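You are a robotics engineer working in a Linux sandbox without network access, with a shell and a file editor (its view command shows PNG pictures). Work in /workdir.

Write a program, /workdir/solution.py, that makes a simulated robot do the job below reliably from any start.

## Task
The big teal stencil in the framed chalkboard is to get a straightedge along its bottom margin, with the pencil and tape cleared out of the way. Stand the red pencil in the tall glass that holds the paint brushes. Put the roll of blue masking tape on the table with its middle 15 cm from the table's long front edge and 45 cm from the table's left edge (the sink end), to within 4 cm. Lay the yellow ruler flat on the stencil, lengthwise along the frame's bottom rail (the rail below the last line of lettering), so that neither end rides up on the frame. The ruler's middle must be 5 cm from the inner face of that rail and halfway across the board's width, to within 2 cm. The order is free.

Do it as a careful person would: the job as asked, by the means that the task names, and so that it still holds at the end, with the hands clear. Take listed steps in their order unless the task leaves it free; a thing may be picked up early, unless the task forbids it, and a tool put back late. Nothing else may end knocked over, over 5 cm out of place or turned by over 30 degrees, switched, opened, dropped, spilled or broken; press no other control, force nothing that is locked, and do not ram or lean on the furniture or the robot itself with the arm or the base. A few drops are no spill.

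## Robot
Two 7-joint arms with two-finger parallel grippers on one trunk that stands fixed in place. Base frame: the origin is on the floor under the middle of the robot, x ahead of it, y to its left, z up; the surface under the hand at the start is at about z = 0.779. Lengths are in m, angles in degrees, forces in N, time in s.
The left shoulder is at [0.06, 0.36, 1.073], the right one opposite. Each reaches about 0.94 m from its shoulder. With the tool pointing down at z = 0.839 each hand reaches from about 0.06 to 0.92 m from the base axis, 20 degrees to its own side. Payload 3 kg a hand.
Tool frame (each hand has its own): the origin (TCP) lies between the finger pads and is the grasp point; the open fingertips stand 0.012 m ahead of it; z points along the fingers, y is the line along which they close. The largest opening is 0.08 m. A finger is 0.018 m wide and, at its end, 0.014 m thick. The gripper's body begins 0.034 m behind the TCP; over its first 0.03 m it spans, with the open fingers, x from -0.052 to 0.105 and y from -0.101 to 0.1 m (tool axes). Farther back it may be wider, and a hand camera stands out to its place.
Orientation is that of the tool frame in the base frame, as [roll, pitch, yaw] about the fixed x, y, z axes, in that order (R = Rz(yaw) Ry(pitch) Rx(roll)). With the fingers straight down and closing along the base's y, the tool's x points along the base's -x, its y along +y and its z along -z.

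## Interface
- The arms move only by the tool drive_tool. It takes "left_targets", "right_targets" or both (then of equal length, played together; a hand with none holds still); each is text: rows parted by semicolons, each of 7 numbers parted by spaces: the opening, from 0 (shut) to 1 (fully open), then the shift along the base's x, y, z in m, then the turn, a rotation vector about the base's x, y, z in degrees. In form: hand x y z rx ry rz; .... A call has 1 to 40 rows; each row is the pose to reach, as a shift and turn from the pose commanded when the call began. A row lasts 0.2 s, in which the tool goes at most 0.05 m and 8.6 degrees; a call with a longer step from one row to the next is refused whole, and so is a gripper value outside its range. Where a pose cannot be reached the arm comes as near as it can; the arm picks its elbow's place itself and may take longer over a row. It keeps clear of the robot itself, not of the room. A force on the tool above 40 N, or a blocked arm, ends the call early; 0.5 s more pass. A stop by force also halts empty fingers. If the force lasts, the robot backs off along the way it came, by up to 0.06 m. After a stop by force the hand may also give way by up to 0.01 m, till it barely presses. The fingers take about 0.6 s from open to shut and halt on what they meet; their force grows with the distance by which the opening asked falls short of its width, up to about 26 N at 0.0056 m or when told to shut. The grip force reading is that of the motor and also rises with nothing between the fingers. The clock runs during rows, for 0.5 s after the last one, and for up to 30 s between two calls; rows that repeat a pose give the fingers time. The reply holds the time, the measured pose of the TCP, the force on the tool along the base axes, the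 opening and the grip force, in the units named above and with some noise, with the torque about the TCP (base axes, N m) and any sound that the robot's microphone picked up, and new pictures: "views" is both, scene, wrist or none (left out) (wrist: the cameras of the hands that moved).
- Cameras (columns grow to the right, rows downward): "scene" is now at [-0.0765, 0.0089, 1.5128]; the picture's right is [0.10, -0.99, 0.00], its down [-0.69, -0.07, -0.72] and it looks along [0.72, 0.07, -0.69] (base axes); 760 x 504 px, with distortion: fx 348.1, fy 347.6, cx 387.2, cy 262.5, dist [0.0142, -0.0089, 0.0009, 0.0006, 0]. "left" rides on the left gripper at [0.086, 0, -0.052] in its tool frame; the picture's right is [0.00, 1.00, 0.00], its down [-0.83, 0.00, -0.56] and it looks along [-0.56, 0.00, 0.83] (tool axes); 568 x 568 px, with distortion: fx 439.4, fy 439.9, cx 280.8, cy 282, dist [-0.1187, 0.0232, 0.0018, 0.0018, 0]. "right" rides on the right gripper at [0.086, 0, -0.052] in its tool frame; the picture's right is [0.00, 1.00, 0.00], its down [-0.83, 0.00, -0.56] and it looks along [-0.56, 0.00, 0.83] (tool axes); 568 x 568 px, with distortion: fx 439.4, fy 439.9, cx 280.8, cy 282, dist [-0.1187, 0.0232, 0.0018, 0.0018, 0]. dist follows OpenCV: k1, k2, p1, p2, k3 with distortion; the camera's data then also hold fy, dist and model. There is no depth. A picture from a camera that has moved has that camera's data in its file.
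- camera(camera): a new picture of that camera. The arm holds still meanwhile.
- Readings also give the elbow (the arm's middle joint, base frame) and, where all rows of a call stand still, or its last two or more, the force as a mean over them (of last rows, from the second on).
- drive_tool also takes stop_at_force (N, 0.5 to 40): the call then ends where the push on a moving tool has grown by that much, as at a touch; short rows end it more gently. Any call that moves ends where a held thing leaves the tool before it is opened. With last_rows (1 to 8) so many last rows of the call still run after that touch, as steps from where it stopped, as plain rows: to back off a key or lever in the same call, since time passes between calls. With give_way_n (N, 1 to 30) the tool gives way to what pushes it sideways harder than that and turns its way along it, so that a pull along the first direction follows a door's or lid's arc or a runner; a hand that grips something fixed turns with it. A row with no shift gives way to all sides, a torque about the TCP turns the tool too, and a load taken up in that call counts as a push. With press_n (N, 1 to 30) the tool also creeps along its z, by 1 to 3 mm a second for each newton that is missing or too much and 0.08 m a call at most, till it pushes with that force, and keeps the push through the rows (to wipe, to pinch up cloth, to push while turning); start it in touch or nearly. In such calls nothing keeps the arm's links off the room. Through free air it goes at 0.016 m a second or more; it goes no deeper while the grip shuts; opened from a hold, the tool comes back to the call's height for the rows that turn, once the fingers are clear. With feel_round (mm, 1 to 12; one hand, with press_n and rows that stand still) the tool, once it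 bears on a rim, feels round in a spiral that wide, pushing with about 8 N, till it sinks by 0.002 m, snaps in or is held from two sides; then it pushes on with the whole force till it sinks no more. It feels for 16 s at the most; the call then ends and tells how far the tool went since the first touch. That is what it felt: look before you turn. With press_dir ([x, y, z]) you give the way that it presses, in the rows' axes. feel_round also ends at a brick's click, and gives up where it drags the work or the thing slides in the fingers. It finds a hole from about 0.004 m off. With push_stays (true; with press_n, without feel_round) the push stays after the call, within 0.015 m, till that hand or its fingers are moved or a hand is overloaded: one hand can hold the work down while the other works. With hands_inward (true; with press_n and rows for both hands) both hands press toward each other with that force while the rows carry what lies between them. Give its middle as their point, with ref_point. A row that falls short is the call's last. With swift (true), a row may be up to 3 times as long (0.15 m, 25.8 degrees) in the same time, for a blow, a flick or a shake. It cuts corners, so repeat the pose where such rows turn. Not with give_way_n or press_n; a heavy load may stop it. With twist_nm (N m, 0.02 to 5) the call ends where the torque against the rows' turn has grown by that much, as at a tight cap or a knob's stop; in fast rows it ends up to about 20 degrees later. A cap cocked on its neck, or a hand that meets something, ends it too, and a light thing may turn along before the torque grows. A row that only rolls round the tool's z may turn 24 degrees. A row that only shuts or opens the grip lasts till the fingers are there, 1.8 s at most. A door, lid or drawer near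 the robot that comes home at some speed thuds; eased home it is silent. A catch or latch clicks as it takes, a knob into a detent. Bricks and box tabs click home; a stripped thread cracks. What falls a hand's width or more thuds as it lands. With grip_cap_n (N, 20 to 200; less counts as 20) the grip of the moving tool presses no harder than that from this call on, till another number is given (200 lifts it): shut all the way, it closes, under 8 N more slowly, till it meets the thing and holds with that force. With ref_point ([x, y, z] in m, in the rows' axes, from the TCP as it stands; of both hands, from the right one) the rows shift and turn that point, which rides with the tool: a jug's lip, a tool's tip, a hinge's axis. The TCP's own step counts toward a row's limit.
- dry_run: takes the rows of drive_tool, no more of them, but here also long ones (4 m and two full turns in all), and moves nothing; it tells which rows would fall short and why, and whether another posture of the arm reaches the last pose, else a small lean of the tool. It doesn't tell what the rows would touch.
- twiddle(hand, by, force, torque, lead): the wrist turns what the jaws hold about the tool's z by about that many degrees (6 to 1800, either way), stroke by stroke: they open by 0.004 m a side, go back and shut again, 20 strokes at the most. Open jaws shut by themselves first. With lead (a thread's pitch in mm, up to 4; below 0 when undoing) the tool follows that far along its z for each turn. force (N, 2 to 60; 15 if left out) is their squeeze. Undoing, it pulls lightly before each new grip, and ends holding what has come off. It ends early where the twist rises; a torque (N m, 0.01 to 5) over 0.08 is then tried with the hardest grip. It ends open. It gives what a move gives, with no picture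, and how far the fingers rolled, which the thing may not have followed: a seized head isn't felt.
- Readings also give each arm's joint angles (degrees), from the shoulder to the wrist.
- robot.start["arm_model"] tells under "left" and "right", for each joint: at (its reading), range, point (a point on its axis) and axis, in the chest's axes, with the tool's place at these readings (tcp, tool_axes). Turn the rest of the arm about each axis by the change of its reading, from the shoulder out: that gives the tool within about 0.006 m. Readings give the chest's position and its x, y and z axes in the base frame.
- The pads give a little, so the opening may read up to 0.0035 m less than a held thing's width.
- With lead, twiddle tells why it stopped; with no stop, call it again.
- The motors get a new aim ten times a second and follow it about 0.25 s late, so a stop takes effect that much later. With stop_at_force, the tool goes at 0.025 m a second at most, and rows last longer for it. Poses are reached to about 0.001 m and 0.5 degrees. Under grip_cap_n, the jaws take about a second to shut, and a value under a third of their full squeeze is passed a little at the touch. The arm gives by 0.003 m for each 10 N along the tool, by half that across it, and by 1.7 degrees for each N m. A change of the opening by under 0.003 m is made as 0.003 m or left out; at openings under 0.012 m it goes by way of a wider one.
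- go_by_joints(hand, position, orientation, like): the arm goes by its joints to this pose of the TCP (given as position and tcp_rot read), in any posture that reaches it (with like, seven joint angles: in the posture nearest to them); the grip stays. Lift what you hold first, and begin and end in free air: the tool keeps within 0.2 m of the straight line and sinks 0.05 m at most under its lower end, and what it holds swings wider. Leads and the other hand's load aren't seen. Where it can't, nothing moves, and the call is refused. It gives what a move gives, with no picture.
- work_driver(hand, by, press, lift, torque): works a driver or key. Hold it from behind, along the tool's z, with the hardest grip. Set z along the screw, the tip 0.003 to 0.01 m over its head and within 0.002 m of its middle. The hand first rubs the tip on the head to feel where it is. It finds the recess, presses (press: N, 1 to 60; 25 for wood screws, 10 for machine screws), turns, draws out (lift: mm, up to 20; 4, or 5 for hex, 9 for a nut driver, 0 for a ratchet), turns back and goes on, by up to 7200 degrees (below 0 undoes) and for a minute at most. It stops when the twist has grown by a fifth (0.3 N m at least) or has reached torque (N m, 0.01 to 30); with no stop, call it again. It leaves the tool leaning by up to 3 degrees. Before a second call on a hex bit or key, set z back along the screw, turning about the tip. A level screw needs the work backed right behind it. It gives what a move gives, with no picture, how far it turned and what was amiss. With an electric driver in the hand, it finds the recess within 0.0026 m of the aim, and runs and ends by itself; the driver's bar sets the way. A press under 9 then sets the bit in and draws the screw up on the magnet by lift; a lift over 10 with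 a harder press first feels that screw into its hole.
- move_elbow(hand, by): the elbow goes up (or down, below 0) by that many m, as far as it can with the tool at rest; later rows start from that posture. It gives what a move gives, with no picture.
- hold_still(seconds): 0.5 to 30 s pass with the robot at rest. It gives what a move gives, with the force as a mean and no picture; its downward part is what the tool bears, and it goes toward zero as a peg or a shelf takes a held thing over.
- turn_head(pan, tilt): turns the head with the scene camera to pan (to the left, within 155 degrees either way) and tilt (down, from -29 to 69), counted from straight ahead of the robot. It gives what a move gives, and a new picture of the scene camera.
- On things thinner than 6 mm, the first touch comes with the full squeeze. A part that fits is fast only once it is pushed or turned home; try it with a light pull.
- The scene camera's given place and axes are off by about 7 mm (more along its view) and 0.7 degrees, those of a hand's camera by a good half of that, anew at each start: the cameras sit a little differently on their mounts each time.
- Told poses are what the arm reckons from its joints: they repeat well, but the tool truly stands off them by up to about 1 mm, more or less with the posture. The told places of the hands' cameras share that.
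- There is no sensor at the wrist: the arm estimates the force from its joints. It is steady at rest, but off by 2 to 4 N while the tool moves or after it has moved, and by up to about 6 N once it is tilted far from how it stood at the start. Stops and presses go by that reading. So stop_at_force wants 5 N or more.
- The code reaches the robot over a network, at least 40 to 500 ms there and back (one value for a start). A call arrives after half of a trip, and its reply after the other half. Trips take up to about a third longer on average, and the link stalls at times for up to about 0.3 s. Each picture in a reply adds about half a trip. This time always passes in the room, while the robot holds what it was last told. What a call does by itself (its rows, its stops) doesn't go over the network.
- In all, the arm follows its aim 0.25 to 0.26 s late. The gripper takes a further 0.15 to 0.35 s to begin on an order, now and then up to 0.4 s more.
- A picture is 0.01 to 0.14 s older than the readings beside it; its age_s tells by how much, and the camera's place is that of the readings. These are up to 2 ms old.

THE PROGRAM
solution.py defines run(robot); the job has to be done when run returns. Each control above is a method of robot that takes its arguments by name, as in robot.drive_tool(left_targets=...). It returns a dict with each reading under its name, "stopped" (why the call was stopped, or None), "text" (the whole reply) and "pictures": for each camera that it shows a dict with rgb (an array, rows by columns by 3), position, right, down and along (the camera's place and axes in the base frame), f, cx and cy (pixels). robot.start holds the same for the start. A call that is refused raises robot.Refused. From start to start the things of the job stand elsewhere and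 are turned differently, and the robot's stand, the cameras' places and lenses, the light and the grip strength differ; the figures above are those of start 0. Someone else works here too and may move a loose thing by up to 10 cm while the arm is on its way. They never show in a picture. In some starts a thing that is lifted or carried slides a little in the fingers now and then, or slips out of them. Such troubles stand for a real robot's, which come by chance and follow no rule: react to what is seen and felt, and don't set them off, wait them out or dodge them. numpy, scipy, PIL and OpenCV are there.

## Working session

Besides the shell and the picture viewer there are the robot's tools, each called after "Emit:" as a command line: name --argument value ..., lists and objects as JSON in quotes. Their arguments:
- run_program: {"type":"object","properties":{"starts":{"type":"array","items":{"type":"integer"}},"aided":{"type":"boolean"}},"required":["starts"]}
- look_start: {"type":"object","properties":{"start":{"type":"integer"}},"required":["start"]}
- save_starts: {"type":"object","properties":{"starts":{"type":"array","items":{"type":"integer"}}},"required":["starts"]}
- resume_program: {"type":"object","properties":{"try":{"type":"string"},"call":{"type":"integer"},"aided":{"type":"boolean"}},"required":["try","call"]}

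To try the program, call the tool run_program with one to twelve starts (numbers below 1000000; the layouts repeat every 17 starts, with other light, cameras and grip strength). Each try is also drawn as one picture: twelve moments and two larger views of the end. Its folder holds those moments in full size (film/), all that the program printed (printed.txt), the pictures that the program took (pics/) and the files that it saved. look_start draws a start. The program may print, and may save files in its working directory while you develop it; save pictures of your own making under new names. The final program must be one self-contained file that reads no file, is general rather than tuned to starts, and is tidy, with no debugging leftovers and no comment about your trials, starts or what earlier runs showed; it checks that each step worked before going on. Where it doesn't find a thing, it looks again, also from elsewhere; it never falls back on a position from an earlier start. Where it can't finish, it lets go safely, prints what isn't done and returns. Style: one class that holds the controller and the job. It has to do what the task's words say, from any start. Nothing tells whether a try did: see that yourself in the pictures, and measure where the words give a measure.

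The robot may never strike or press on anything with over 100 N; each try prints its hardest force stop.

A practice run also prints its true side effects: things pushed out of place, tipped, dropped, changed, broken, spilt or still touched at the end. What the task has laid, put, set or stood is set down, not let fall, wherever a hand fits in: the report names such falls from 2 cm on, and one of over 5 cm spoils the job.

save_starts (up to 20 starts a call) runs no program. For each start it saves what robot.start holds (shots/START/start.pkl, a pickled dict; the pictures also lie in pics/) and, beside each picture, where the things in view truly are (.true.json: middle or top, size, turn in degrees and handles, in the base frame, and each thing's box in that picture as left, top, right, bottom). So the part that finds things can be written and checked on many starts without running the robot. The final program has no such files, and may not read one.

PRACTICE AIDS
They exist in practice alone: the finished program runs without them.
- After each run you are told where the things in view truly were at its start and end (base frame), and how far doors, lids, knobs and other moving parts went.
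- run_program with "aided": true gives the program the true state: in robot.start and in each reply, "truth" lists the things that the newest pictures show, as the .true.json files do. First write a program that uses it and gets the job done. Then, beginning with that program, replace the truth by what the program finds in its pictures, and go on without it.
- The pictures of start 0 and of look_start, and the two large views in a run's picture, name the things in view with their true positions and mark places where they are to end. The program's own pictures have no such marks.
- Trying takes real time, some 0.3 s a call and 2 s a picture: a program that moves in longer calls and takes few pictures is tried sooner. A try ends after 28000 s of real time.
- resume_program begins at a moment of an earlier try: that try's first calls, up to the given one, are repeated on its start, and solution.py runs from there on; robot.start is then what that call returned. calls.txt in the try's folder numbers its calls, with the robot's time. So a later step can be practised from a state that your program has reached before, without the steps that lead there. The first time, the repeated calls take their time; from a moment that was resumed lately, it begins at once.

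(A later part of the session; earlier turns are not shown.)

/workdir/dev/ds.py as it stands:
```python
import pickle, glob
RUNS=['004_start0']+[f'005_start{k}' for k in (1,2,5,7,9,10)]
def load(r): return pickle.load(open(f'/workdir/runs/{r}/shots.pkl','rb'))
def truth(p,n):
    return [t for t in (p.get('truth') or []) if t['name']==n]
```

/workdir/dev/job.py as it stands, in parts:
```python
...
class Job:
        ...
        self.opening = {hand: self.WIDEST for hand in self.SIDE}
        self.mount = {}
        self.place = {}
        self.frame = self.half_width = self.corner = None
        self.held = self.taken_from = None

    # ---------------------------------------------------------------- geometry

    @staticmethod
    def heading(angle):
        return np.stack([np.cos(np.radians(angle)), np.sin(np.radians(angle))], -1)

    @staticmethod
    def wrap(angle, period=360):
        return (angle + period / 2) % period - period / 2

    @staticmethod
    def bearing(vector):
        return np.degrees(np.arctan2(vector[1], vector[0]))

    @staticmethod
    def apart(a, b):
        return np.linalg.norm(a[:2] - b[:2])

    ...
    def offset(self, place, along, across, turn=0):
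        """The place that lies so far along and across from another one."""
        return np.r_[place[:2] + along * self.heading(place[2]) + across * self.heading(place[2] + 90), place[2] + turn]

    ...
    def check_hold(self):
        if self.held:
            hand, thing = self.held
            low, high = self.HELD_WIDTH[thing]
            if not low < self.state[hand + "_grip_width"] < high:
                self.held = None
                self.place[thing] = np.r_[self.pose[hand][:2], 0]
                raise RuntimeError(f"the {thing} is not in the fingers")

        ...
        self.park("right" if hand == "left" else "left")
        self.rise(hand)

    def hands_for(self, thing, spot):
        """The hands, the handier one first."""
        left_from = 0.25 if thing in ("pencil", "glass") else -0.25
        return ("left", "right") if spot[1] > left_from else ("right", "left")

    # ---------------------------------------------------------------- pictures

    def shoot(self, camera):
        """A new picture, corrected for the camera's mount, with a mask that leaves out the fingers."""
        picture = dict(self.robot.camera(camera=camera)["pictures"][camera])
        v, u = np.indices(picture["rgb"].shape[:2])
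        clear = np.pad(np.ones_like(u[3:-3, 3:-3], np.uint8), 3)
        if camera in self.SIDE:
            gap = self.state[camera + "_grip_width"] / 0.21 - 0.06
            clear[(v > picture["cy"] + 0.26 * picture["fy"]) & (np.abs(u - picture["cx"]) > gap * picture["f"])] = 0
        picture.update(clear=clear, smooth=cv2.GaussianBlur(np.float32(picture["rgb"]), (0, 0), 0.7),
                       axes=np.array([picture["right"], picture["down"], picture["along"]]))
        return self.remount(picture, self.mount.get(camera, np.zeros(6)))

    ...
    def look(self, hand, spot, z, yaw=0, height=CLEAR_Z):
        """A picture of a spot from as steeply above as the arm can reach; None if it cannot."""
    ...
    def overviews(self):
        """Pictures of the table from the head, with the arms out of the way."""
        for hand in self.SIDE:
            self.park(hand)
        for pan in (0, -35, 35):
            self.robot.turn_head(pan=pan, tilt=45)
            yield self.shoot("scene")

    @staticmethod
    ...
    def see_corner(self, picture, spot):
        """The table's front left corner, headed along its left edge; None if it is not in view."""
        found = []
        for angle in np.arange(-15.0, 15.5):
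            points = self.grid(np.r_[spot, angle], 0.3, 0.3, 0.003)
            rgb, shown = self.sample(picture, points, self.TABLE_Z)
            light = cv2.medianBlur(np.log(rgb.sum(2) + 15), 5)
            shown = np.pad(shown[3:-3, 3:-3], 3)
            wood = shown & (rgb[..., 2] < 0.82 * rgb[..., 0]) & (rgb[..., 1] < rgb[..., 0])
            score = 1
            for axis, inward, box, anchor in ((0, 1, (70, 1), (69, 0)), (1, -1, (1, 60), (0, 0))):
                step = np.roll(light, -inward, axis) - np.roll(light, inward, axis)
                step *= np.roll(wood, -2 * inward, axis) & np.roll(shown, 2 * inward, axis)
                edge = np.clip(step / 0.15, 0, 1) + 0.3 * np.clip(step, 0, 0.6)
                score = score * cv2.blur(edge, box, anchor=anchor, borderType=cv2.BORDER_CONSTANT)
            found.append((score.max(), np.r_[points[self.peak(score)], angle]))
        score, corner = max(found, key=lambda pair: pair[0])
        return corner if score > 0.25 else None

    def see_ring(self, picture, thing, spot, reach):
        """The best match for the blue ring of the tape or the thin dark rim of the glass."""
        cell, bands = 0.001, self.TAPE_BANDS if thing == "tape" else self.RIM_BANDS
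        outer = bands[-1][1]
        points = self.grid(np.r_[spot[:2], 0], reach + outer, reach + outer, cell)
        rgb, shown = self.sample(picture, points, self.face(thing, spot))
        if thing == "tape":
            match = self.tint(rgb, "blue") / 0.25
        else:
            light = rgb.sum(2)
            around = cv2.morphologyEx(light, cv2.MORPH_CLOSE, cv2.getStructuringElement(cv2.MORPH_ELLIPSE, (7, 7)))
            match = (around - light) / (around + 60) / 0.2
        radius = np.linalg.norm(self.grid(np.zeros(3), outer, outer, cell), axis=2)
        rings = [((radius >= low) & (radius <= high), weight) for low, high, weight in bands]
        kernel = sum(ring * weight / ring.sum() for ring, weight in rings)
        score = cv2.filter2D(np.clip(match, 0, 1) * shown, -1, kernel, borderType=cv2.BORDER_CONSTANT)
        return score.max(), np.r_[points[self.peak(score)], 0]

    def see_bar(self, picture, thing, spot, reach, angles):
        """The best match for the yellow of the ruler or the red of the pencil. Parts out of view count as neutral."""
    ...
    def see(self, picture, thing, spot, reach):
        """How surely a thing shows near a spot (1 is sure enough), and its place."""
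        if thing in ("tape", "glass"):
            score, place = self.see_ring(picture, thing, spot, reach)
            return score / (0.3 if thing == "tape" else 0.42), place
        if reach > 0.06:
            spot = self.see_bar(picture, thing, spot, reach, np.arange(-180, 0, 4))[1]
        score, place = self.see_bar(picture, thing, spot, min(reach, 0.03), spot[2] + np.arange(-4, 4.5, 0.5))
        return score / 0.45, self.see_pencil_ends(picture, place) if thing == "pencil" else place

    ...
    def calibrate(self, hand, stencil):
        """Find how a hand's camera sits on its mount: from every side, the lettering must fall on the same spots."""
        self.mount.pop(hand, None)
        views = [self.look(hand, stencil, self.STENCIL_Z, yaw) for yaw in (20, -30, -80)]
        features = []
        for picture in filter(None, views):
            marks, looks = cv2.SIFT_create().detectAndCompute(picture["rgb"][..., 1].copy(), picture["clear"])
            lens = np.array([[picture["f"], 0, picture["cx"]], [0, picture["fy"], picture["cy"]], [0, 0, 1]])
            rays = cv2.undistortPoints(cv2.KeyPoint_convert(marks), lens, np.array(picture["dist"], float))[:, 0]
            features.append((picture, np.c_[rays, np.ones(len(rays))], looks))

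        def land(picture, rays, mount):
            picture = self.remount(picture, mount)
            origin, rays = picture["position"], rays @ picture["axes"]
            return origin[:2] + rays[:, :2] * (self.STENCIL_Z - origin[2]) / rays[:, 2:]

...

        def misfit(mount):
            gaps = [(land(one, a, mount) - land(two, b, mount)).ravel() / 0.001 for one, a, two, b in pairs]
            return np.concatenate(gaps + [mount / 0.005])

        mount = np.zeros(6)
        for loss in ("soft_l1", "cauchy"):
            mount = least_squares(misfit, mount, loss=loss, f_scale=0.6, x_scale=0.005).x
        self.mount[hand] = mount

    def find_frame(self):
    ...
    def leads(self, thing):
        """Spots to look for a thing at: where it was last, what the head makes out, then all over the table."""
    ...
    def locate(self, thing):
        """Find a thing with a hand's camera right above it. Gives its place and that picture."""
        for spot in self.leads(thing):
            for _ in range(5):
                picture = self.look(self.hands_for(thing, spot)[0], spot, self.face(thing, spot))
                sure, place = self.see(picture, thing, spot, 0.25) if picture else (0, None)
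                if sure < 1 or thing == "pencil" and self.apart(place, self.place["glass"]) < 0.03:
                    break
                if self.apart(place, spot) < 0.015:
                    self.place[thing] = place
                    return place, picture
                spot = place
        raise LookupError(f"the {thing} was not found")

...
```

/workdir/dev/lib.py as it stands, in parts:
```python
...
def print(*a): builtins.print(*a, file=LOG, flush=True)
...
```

View /workdir/dev/a.png

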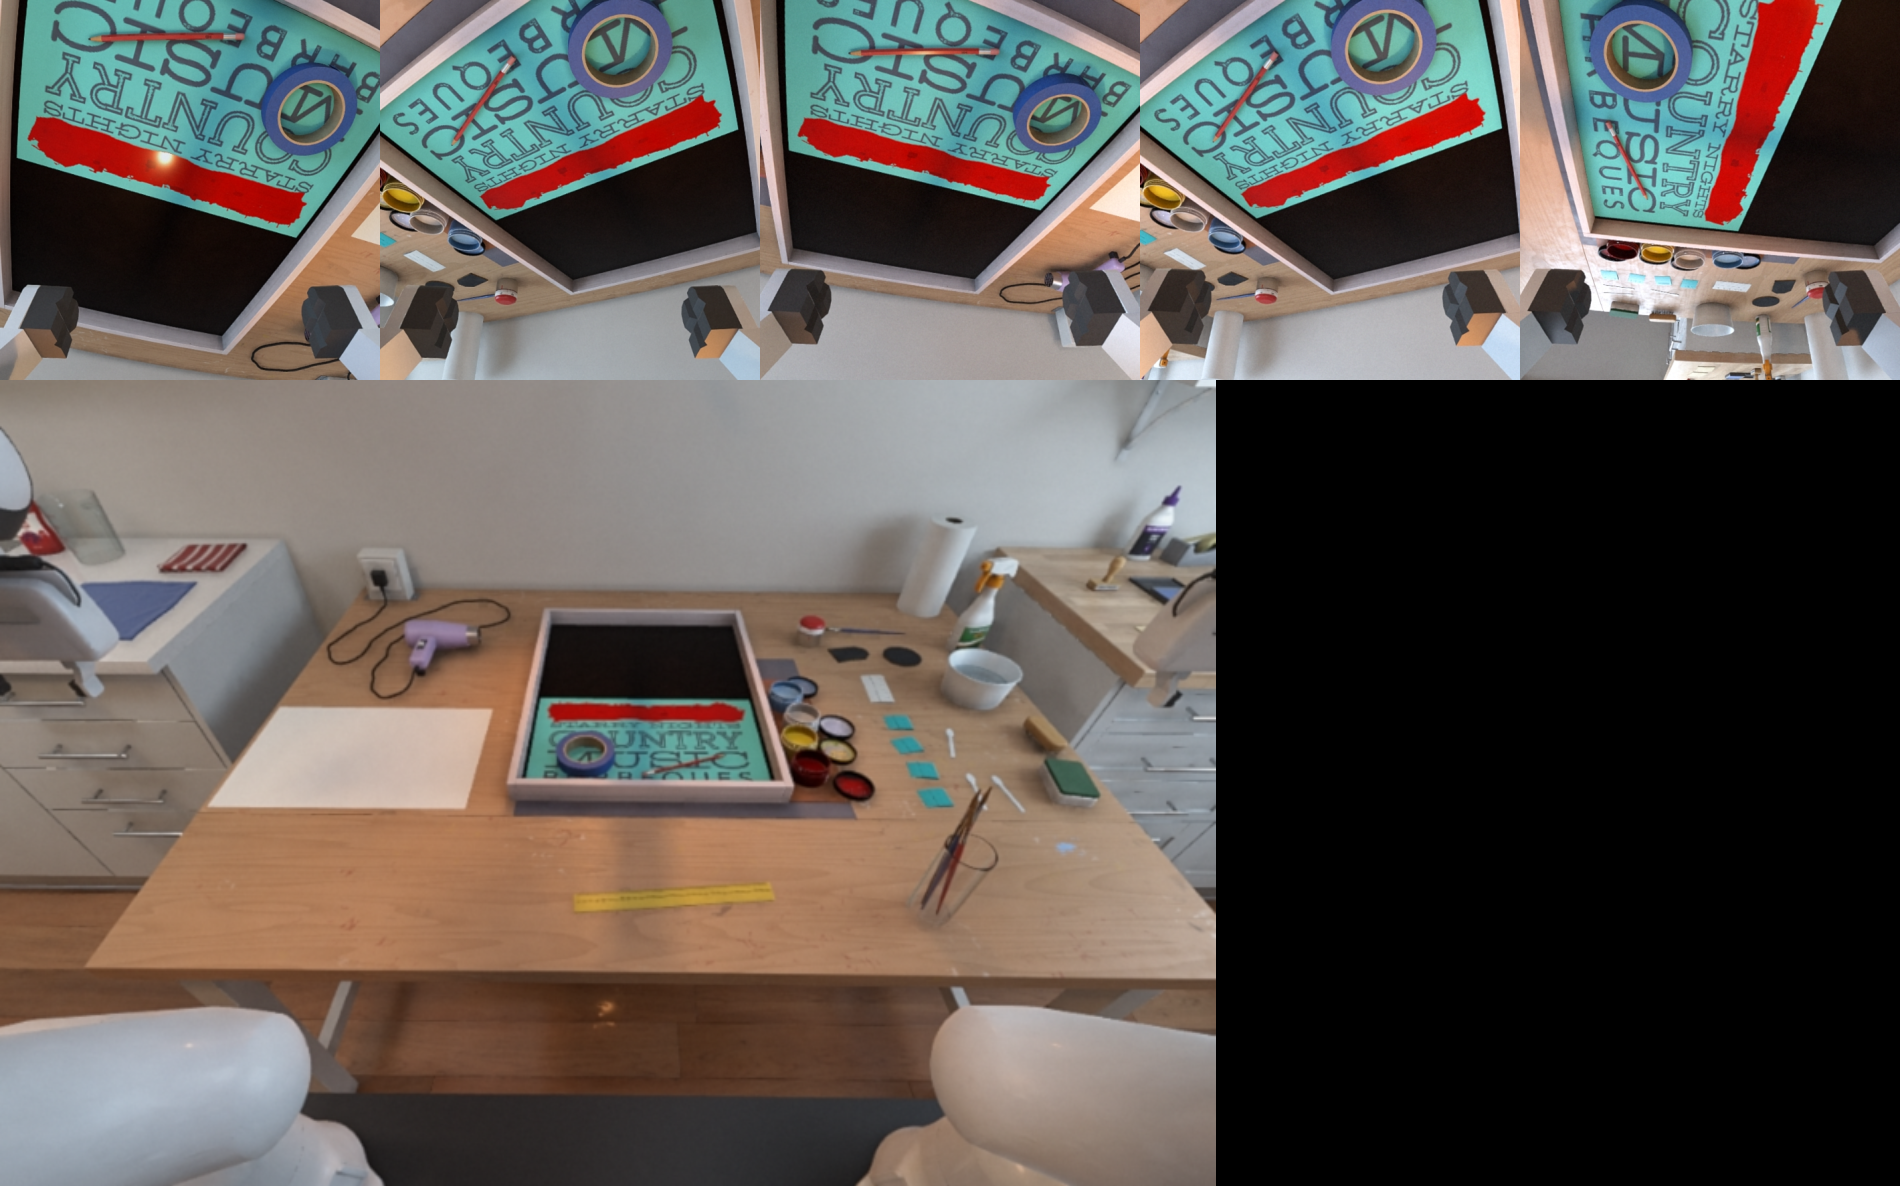

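```bash
cd /workdir/dev && python - <<'E'
s=open('job.py').read()
def rep(a,b,n=1):
    global s
    assert s.count(a)==n,(s.count(a),a); s=s.replace(a,b)
rep('''        views = [self.look(hand, stencil, self.STENCIL_Z, yaw) for yaw in (20, -30, -80)]
''','''        views = [self.look(hand, self.offset(stencil, -0.1, across * self.SIDE[hand]), self.STENCIL_Z, yaw)
                 for across, yaw in ((0.14, 20), (-0.03, 0), (0.05, -70))]
''')
rep('''        def misfit(mount):
            gaps = [(land(one, a, mount) - land(two, b, mount)).ravel() / 0.001 for one, a, two, b in pairs]
            return np.concatenate(gaps + [mount / 0.005])

        mount = np.zeros(6)
        for loss in ("soft_l1", "cauchy"):
            mount = least_squares(misfit, mount, loss=loss, f_scale=0.6, x_scale=0.005).x
        self.mount[hand] = mount
''','''        def gaps(mount):
            return np.concatenate([land(one, a, mount) - land(two, b, mount) for one, a, two, b in pairs]) / 0.001

        mount = np.zeros(6)
        for spread in (10, 5, 3, 2, 1, 0.7, 0.7):
            trust = 1 / (1 + np.sum(gaps(mount) ** 2, axis=1, keepdims=True) / spread ** 2)
            mount = least_squares(lambda m: np.r_[(gaps(m) * trust).ravel(), m / 0.003], mount, x_scale=0.005).x
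        if np.mean(np.linalg.norm(gaps(mount), axis=1) < 1.5) < 0.4:
            raise RuntimeError(f"the {hand} camera's views of the lettering do not agree")
        self.mount[hand] = mount
''')
rep('''    def shoot(self, camera):
        """A new picture, corrected for the camera's mount, with a mask that leaves out the fingers."""
        picture = dict(self.robot.camera(camera=camera)["pictures"][camera])
''','''    def shoot(self, camera, reply=None):
        """A new picture (or a reply's), corrected for the camera's mount, with a mask that leaves out the fingers."""
        picture = dict((reply or self.robot.camera(camera=camera))["pictures"][camera])
''')
rep('''            self.robot.turn_head(pan=pan, tilt=45)
            yield self.shoot("scene")
''','''            yield self.shoot("scene", self.robot.turn_head(pan=pan, tilt=45))
''')
rep('''        score = cv2.filter2D(np.clip(match, 0, 1) * shown, -1, kernel, borderType=cv2.BORDER_CONSTANT)
''','''        score = cv2.filter2D(np.clip(match, 0, 1) * shown, -1, kernel, borderType=cv2.BORDER_CONSTANT)
        if thing == "glass":
            score *= 0.4 + 0.6 * cv2.filter2D(np.float32(self.is_wood(rgb)), -1, (radius < outer) / np.sum(radius < outer))
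''')
rep('''    @staticmethod
    def peak(score):''','''    @staticmethod
    def is_wood(rgb):
        r, g, b = np.moveaxis(rgb, -1, 0)
        return (r > 60) & (g > 0.55 * r) & (g < 0.95 * r) & (b > 0.5 * g) & (b < 0.92 * g)

    @staticmethod
    def peak(score):''')
rep('''            wood = shown & (rgb[..., 2] < 0.82 * rgb[..., 0]) & (rgb[..., 1] < rgb[..., 0])
''','''            wood = shown & self.is_wood(rgb)
''')
rep('''        return score / (0.3 if thing == "tape" else 0.42), place''','''        return score / (0.3 if thing == "tape" else 0.33), place''')
rep('''        for spot in self.leads(thing):
            for _ in range(5):
''','''        searched = []
        for spot in self.leads(thing):
            if any(self.apart(spot, other) < 0.08 for other in searched):
                continue
            searched.append(spot)
            for _ in range(5):
''')
open('job.py','w').write(s)
E
cat > off.py <<'E'
"offline helpers"
from ds import *; from job import *
import json
np.set_printoptions(precision=3,suppress=True,linewidth=220)
class R:
    Refused=ValueError
def mk():
    r=R(); r.start=pickle.load(open('/workdir/shots/0/start.pkl','rb')); return Job(r)
def prep(J,p,cam='scene',op=.08):
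    J.state=dict(J.state); J.state[cam+'_grip_width']=op
    return J.shoot(cam,{'pictures':{cam:p}})
def loadpic(f):
    p=json.load(open(f.replace('.png','.json'))); p['rgb']=cv2.imread(f)[:,:,::-1].copy(); return p
E
cat > t5.py <<'E'
from off import *
J=mk()
for k in range(17):
    S=pickle.load(open(f'/workdir/shots/{k}/start.pkl','rb')); p=prep(J,S['pictures']['scene'])
    T={t['name']:t for t in json.load(open(glob.glob(f'/workdir/shots/{k}/pics/*scene.true.json')[0]))['things']}
    st=T['screen transfer']['centre']; J.corner=np.array([st[0]-.493,st[1]+.8,0]); J.frame=np.array([st[0]-.147,st[1],0]); J.half_width=.236
    spots=[J.offset(J.corner,x,-y) for x in (0.08,0.28,0.48,0.68) for y in np.arange(0.15,1.5,0.22)]
    G=sorted((J.see(p,'glass',s,.11) for s in spots),key=lambda a:-a[0])
    print(k,[f'{a:.2f}'+('*' if J.apart(b,np.array(T['tall glass']['centre']))<.03 else '') for a,b in G[:7]])
for r in RUNS:
    s=load(r); o=''
    for k in ('glassfar','glasstop','glassend','board','ruler0','tapeput'):
        p=prep(J,s[k],s[k]['cam']); o+=f" {k} {J.see(p,'glass',np.array(s[k]['position']),.25)[0]:.2f}"
    st=truth(s['board'],'screen transfer')[0]['centre']
    print(o, J.see_corner(prep(J,s['corner'],'left'),np.array([.35,.62]))-[st[0]-.493,st[1]+.8,0])
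E
python t5.py; cd ..; cat dev/job.py dev/hook.py > solution.py
```

```text
0 ['0.76', '0.75*', '0.63', '0.60', '0.60', '0.43', '0.40']
1 ['0.78', '0.71', '0.69', '0.55', '0.55', '0.46', '0.46']
2 ['0.97', '0.82', '0.78', '0.78', '0.65', '0.61*', '0.53']
3 ['0.75', '0.62', '0.60', '0.60', '0.52', '0.51', '0.50']
4 ['0.74', '0.73', '0.58*', '0.54', '0.54', '0.42', '0.41']
5 ['1.15*', '0.80', '0.70', '0.63', '0.49', '0.49', '0.45']
6 ['0.95*', '0.95*', '0.87', '0.81*', '0.81*', '0.79', '0.79']
7 ['0.94*', '0.82*', '0.77', '0.71', '0.67', '0.64', '0.64']
8 ['0.98*', '0.98*', '0.92', '0.78', '0.78', '0.67', '0.67']
9 ['0.79', '0.56', '0.51', '0.43', '0.40', '0.40', '0.38']
10 ['1.02*', '0.86', '0.83', '0.79', '0.79', '0.79', '0.78']
11 ['0.88', '0.81', '0.81', '0.80', '0.63', '0.61', '0.61']
12 ['0.75', '0.69', '0.67', '0.67', '0.66*', '0.62*', '0.53']
13 ['0.80', '0.71', '0.71', '0.65', '0.65', '0.64', '0.64']
14 ['0.70', '0.69*', '0.65*', '0.63*', '0.53', '0.51', '0.42']
15 ['1.49*', '0.97', '0.88', '0.88', '0.81', '0.69', '0.66']
16 ['0.77', '0.60', '0.51', '0.51', '0.51', '0.49*', '0.39']
 glassfar 2.17 glasstop 2.05 glassend 2.07 board 0.38 ruler0 0.41 tapeput 0.58 [ 0.003  0.003 -2.   ]
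 glassfar 2.04 glasstop 2.19 glassend 2.27 board 0.36 ruler0 0.33 tapeput 0.55 [ 0.002 -0.001  0.   ]
 glassfar 2.00 glasstop 2.07 glassend 2.15 board 0.39 ruler0 0.37 tapeput 0.59 [ 0.001 -0.008 -1.   ]
 glassfar 1.78 glasstop 1.54 glassend 1.36 board 0.37 ruler0 0.54 tapeput 0.59 [-0.004  0.005  0.   ]
 glassfar 2.08 glasstop 2.04 glassend 1.90 board 0.37 ruler0 0.44 tapeput 0.65 [ 0.001 -0.003 -1.   ]
 glassfar 2.46 glasstop 2.20 glassend 2.12 board 0.37 ruler0 0.30 tapeput 0.57 [ 0.001 -0.008  0.   ]
 glassfar 2.03 glasstop 2.30 glassend 2.09 board 0.37 ruler0 0.38 tapeput 0.54 [-0.001  0.002 -1.   ]
```

Emit:
run_program --starts '[0,1,5,7]' --aided true

```text
start 0: the program ran to its end; ended at 256 s after 189 calls; force stops 0; side effects: none; picture: runs/009_start0/film.png
truly, at the start (base frame, m): pencil middle [0.731, -0.12, 0.792], turned -70.0 degrees; tall glass middle [0.413, -0.467, 0.854], turned -14.0 degrees; masking tape middle [0.75, 0.07, 0.801], turned -90.0 degrees; wooden table leaf top [0.46, -0.08, 0.779], turned -90.0 degrees; ruler middle [0.435, -0.083, 0.78], turned -85.0 degrees; screen transfer middle [0.803, -0.05, 0.789], its own corners [[0.656, 0.179, 0.789], [0.656, -0.278, 0.789], [0.95, -0.278, 0.789], [0.95, 0.179, 0.789]], 99% lying open; art brush middle [0.43, -0.454, 0.905], turned 36.0 degrees; art brush middle [0.415, -0.445, 0.905], turned 84.0 degrees; art brush middle [0.434, -0.466, 0.905], turned 4.0 degrees; art brush middle [0.403, -0.45, 0.903], turned 81.0 degrees
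truly, at the end (base frame, m): pencil middle [0.417, -0.457, 0.876], turned -121.0 degrees; tall glass middle [0.413, -0.467, 0.854], turned -14.0 degrees; masking tape middle [0.455, 0.299, 0.791], turned -90.0 degrees; wooden table leaf top [0.46, -0.08, 0.779], turned -90.0 degrees; ruler middle [0.71, -0.054, 0.79], turned -90.0 degrees; screen transfer middle [0.803, -0.05, 0.789], its own corners [[0.656, 0.178, 0.789], [0.656, -0.279, 0.789], [0.95, -0.279, 0.789], [0.95, 0.178, 0.789]], 99% lying open; art brush middle [0.434, -0.466, 0.905], turned 4.0 degrees; art brush middle [0.43, -0.454, 0.905], turned 36.0 degrees; art brush middle [0.403, -0.45, 0.903], turned 81.0 degrees; art brush middle [0.414, -0.445, 0.905], turned 94.0 degrees

start 1: the program ran to its end; ended at 880 s after 777 calls; force stops 0; side effects: brush jar tipped; brush jar art brush3 was pushed out of place; brush jar art brush2 was pushed out of place; brush jar was pushed out of place; brush jar art brush1 was pushed out of place; brush jar art brush4 was pushed out of place; picture: runs/009_start1/film.png
truly, at the start (base frame, m): pencil middle [0.631, -0.12, 0.792], turned -70.0 degrees; tall glass middle [0.38, -0.21, 0.854], turned -125.0 degrees; masking tape middle [0.65, 0.07, 0.801], turned -90.0 degrees; wooden table leaf top [0.36, -0.08, 0.779], turned -90.0 degrees; ruler middle [0.251, -0.029, 0.78], turned -85.0 degrees; screen transfer middle [0.703, -0.05, 0.789], its own corners [[0.556, 0.178, 0.789], [0.556, -0.279, 0.789], [0.85, -0.279, 0.789], [0.85, 0.178, 0.789]], 99% lying open; art brush middle [0.4, -0.22, 0.905], turned -28.0 degrees; art brush middle [0.4, -0.207, 0.903], turned -31.0 degrees; art brush middle [0.385, -0.231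, 0.905], turned -76.0 degrees; art brush middle [0.374, -0.23, 0.905], turned -107.0 degrees; red paste jar middle [0.614, -0.353, 0.802], turned 5.0 degrees; yellow paste jar middle [0.688, -0.348, 0.802], turned 5.0 degrees; red paste lid middle [0.583, -0.431, 0.788], turned -90.0 degrees
truly, at the end (base frame, m): pencil middle [0.651, -0.102, 0.792], turned -93.0 degrees; tall glass middle [0.474, -0.251, 0.832], turned -105.0 degrees; masking tape middle [0.363, 0.299, 0.791], turned -88.0 degrees; wooden table leaf top [0.36, -0.08, 0.779], turned -90.0 degrees; ruler middle [0.611, -0.052, 0.79], turned -90.0 degrees; screen transfer middle [0.703, -0.05, 0.789], its own corners [[0.556, 0.178, 0.789], [0.557, -0.279, 0.789], [0.851, -0.279, 0.789], [0.85, 0.178, 0.789]], 99% lying open; small squeegee middle [0.56, -0.575, 0.782], turned 94.0 degrees
truly, parts that move: dryer switch slides from 0 (shut) to 12 (open) mm: 0 at the start, 0 to 0 on the way, 0 at the end
Not done: the pencil does not stand in the glass, as the pencil has moved.

start 5: the program ran to its end; ended at 233 s after 144 calls; force stops 0; side effects: none; picture: runs/009_start5/film.png
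truly, at the start (base frame, m): pencil middle [0.631, -0.12, 0.792], turned -70.0 degrees; tall glass middle [0.247, -0.082, 0.854], turned -120.0 degrees; masking tape middle [0.65, 0.07, 0.801], turned -90.0 degrees; ruler middle [0.469, 0.145, 0.78], turned -85.0 degrees; screen transfer middle [0.703, -0.05, 0.789], its own corners [[0.556, 0.178, 0.789], [0.556, -0.279, 0.789], [0.85, -0.279, 0.789], [0.85, 0.178, 0.789]], 99% lying open; art brush middle [0.267, -0.09, 0.905], turned -22.0 degrees; art brush middle [0.266, -0.078, 0.903], turned -26.0 degrees; art brush middle [0.254, -0.102, 0.905], turned -71.0 degrees; art brush middle [0.242, -0.103, 0.905], turned -102.0 degrees
truly, at the end (base frame, m): pencil middle [0.232, -0.068, 0.879], turned -36.0 degrees; tall glass middle [0.247, -0.082, 0.854], turned -120.0 degrees; masking tape middle [0.359, 0.298, 0.791], turned -90.0 degrees; ruler middle [0.611, -0.052, 0.79], turned -90.0 degrees; screen transfer middle [0.703, -0.05, 0.789], its own corners [[0.556, 0.178, 0.789], [0.556, -0.279, 0.789], [0.85, -0.279, 0.789], [0.85, 0.178, 0.789]], 99% lying open; small squeegee middle [0.56, -0.575, 0.782], turned 94.0 degrees

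start 7: the program ran to its end; ended at 238 s after 172 calls; force stops 0; side effects: none; picture: runs/009_start7/film.png
truly, at the start (base frame, m): pencil middle [0.681, -0.17, 0.792], turned -70.0 degrees; tall glass middle [0.33, -0.459, 0.854], turned -129.0 degrees; masking tape middle [0.7, 0.02, 0.801], turned -90.0 degrees; wooden table leaf top [0.41, -0.13, 0.779], turned -90.0 degrees; ruler middle [0.365, -0.119, 0.78], turned -85.0 degrees; screen transfer middle [0.753, -0.1, 0.789], its own corners [[0.606, 0.128, 0.789], [0.606, -0.329, 0.789], [0.9, -0.329, 0.789], [0.9, 0.128, 0.789]], 99% lying open; art brush middle [0.35, -0.458, 0.903], turned -34.0 degrees; art brush middle [0.349, -0.47, 0.905], turned -31.0 degrees; red paste jar middle [0.664, -0.403, 0.802], turned 5.0 degrees; art brush middle [0.334, -0.48, 0.905], turned -79.0 degrees; art brush middle [0.322, -0.479, 0.905], turned -110.0 degrees; yellow paste jar middle [0.738, -0.398, 0.802], turned 5.0 degrees; red paste lid middle [0.633, -0.481, 0.788], turned -90.0 degrees
truly, at the end (base frame, m): pencil middle [0.324, -0.441, 0.879], turned -91.0 degrees; tall glass middle [0.33, -0.459, 0.854], turned -129.0 degrees; masking tape middle [0.41, 0.247, 0.791], turned -90.0 degrees; wooden table leaf top [0.41, -0.13, 0.779], turned -90.0 degrees; ruler middle [0.66, -0.099, 0.79], turned -90.0 degrees; screen transfer middle [0.753, -0.1, 0.789], its own corners [[0.606, 0.128, 0.789], [0.606, -0.329, 0.789], [0.9, -0.329, 0.789], [0.9, 0.128, 0.789]], 99% lying open; art brush middle [0.334, -0.48, 0.905], turned -79.0 degrees; art brush middle [0.349, -0.47, 0.905], turned -31.0 degrees; art brush middle [0.322, -0.479, 0.905], turned -110.0 degrees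; art brush middle [0.35, -0.458, 0.903], turned -34.0 degrees
```

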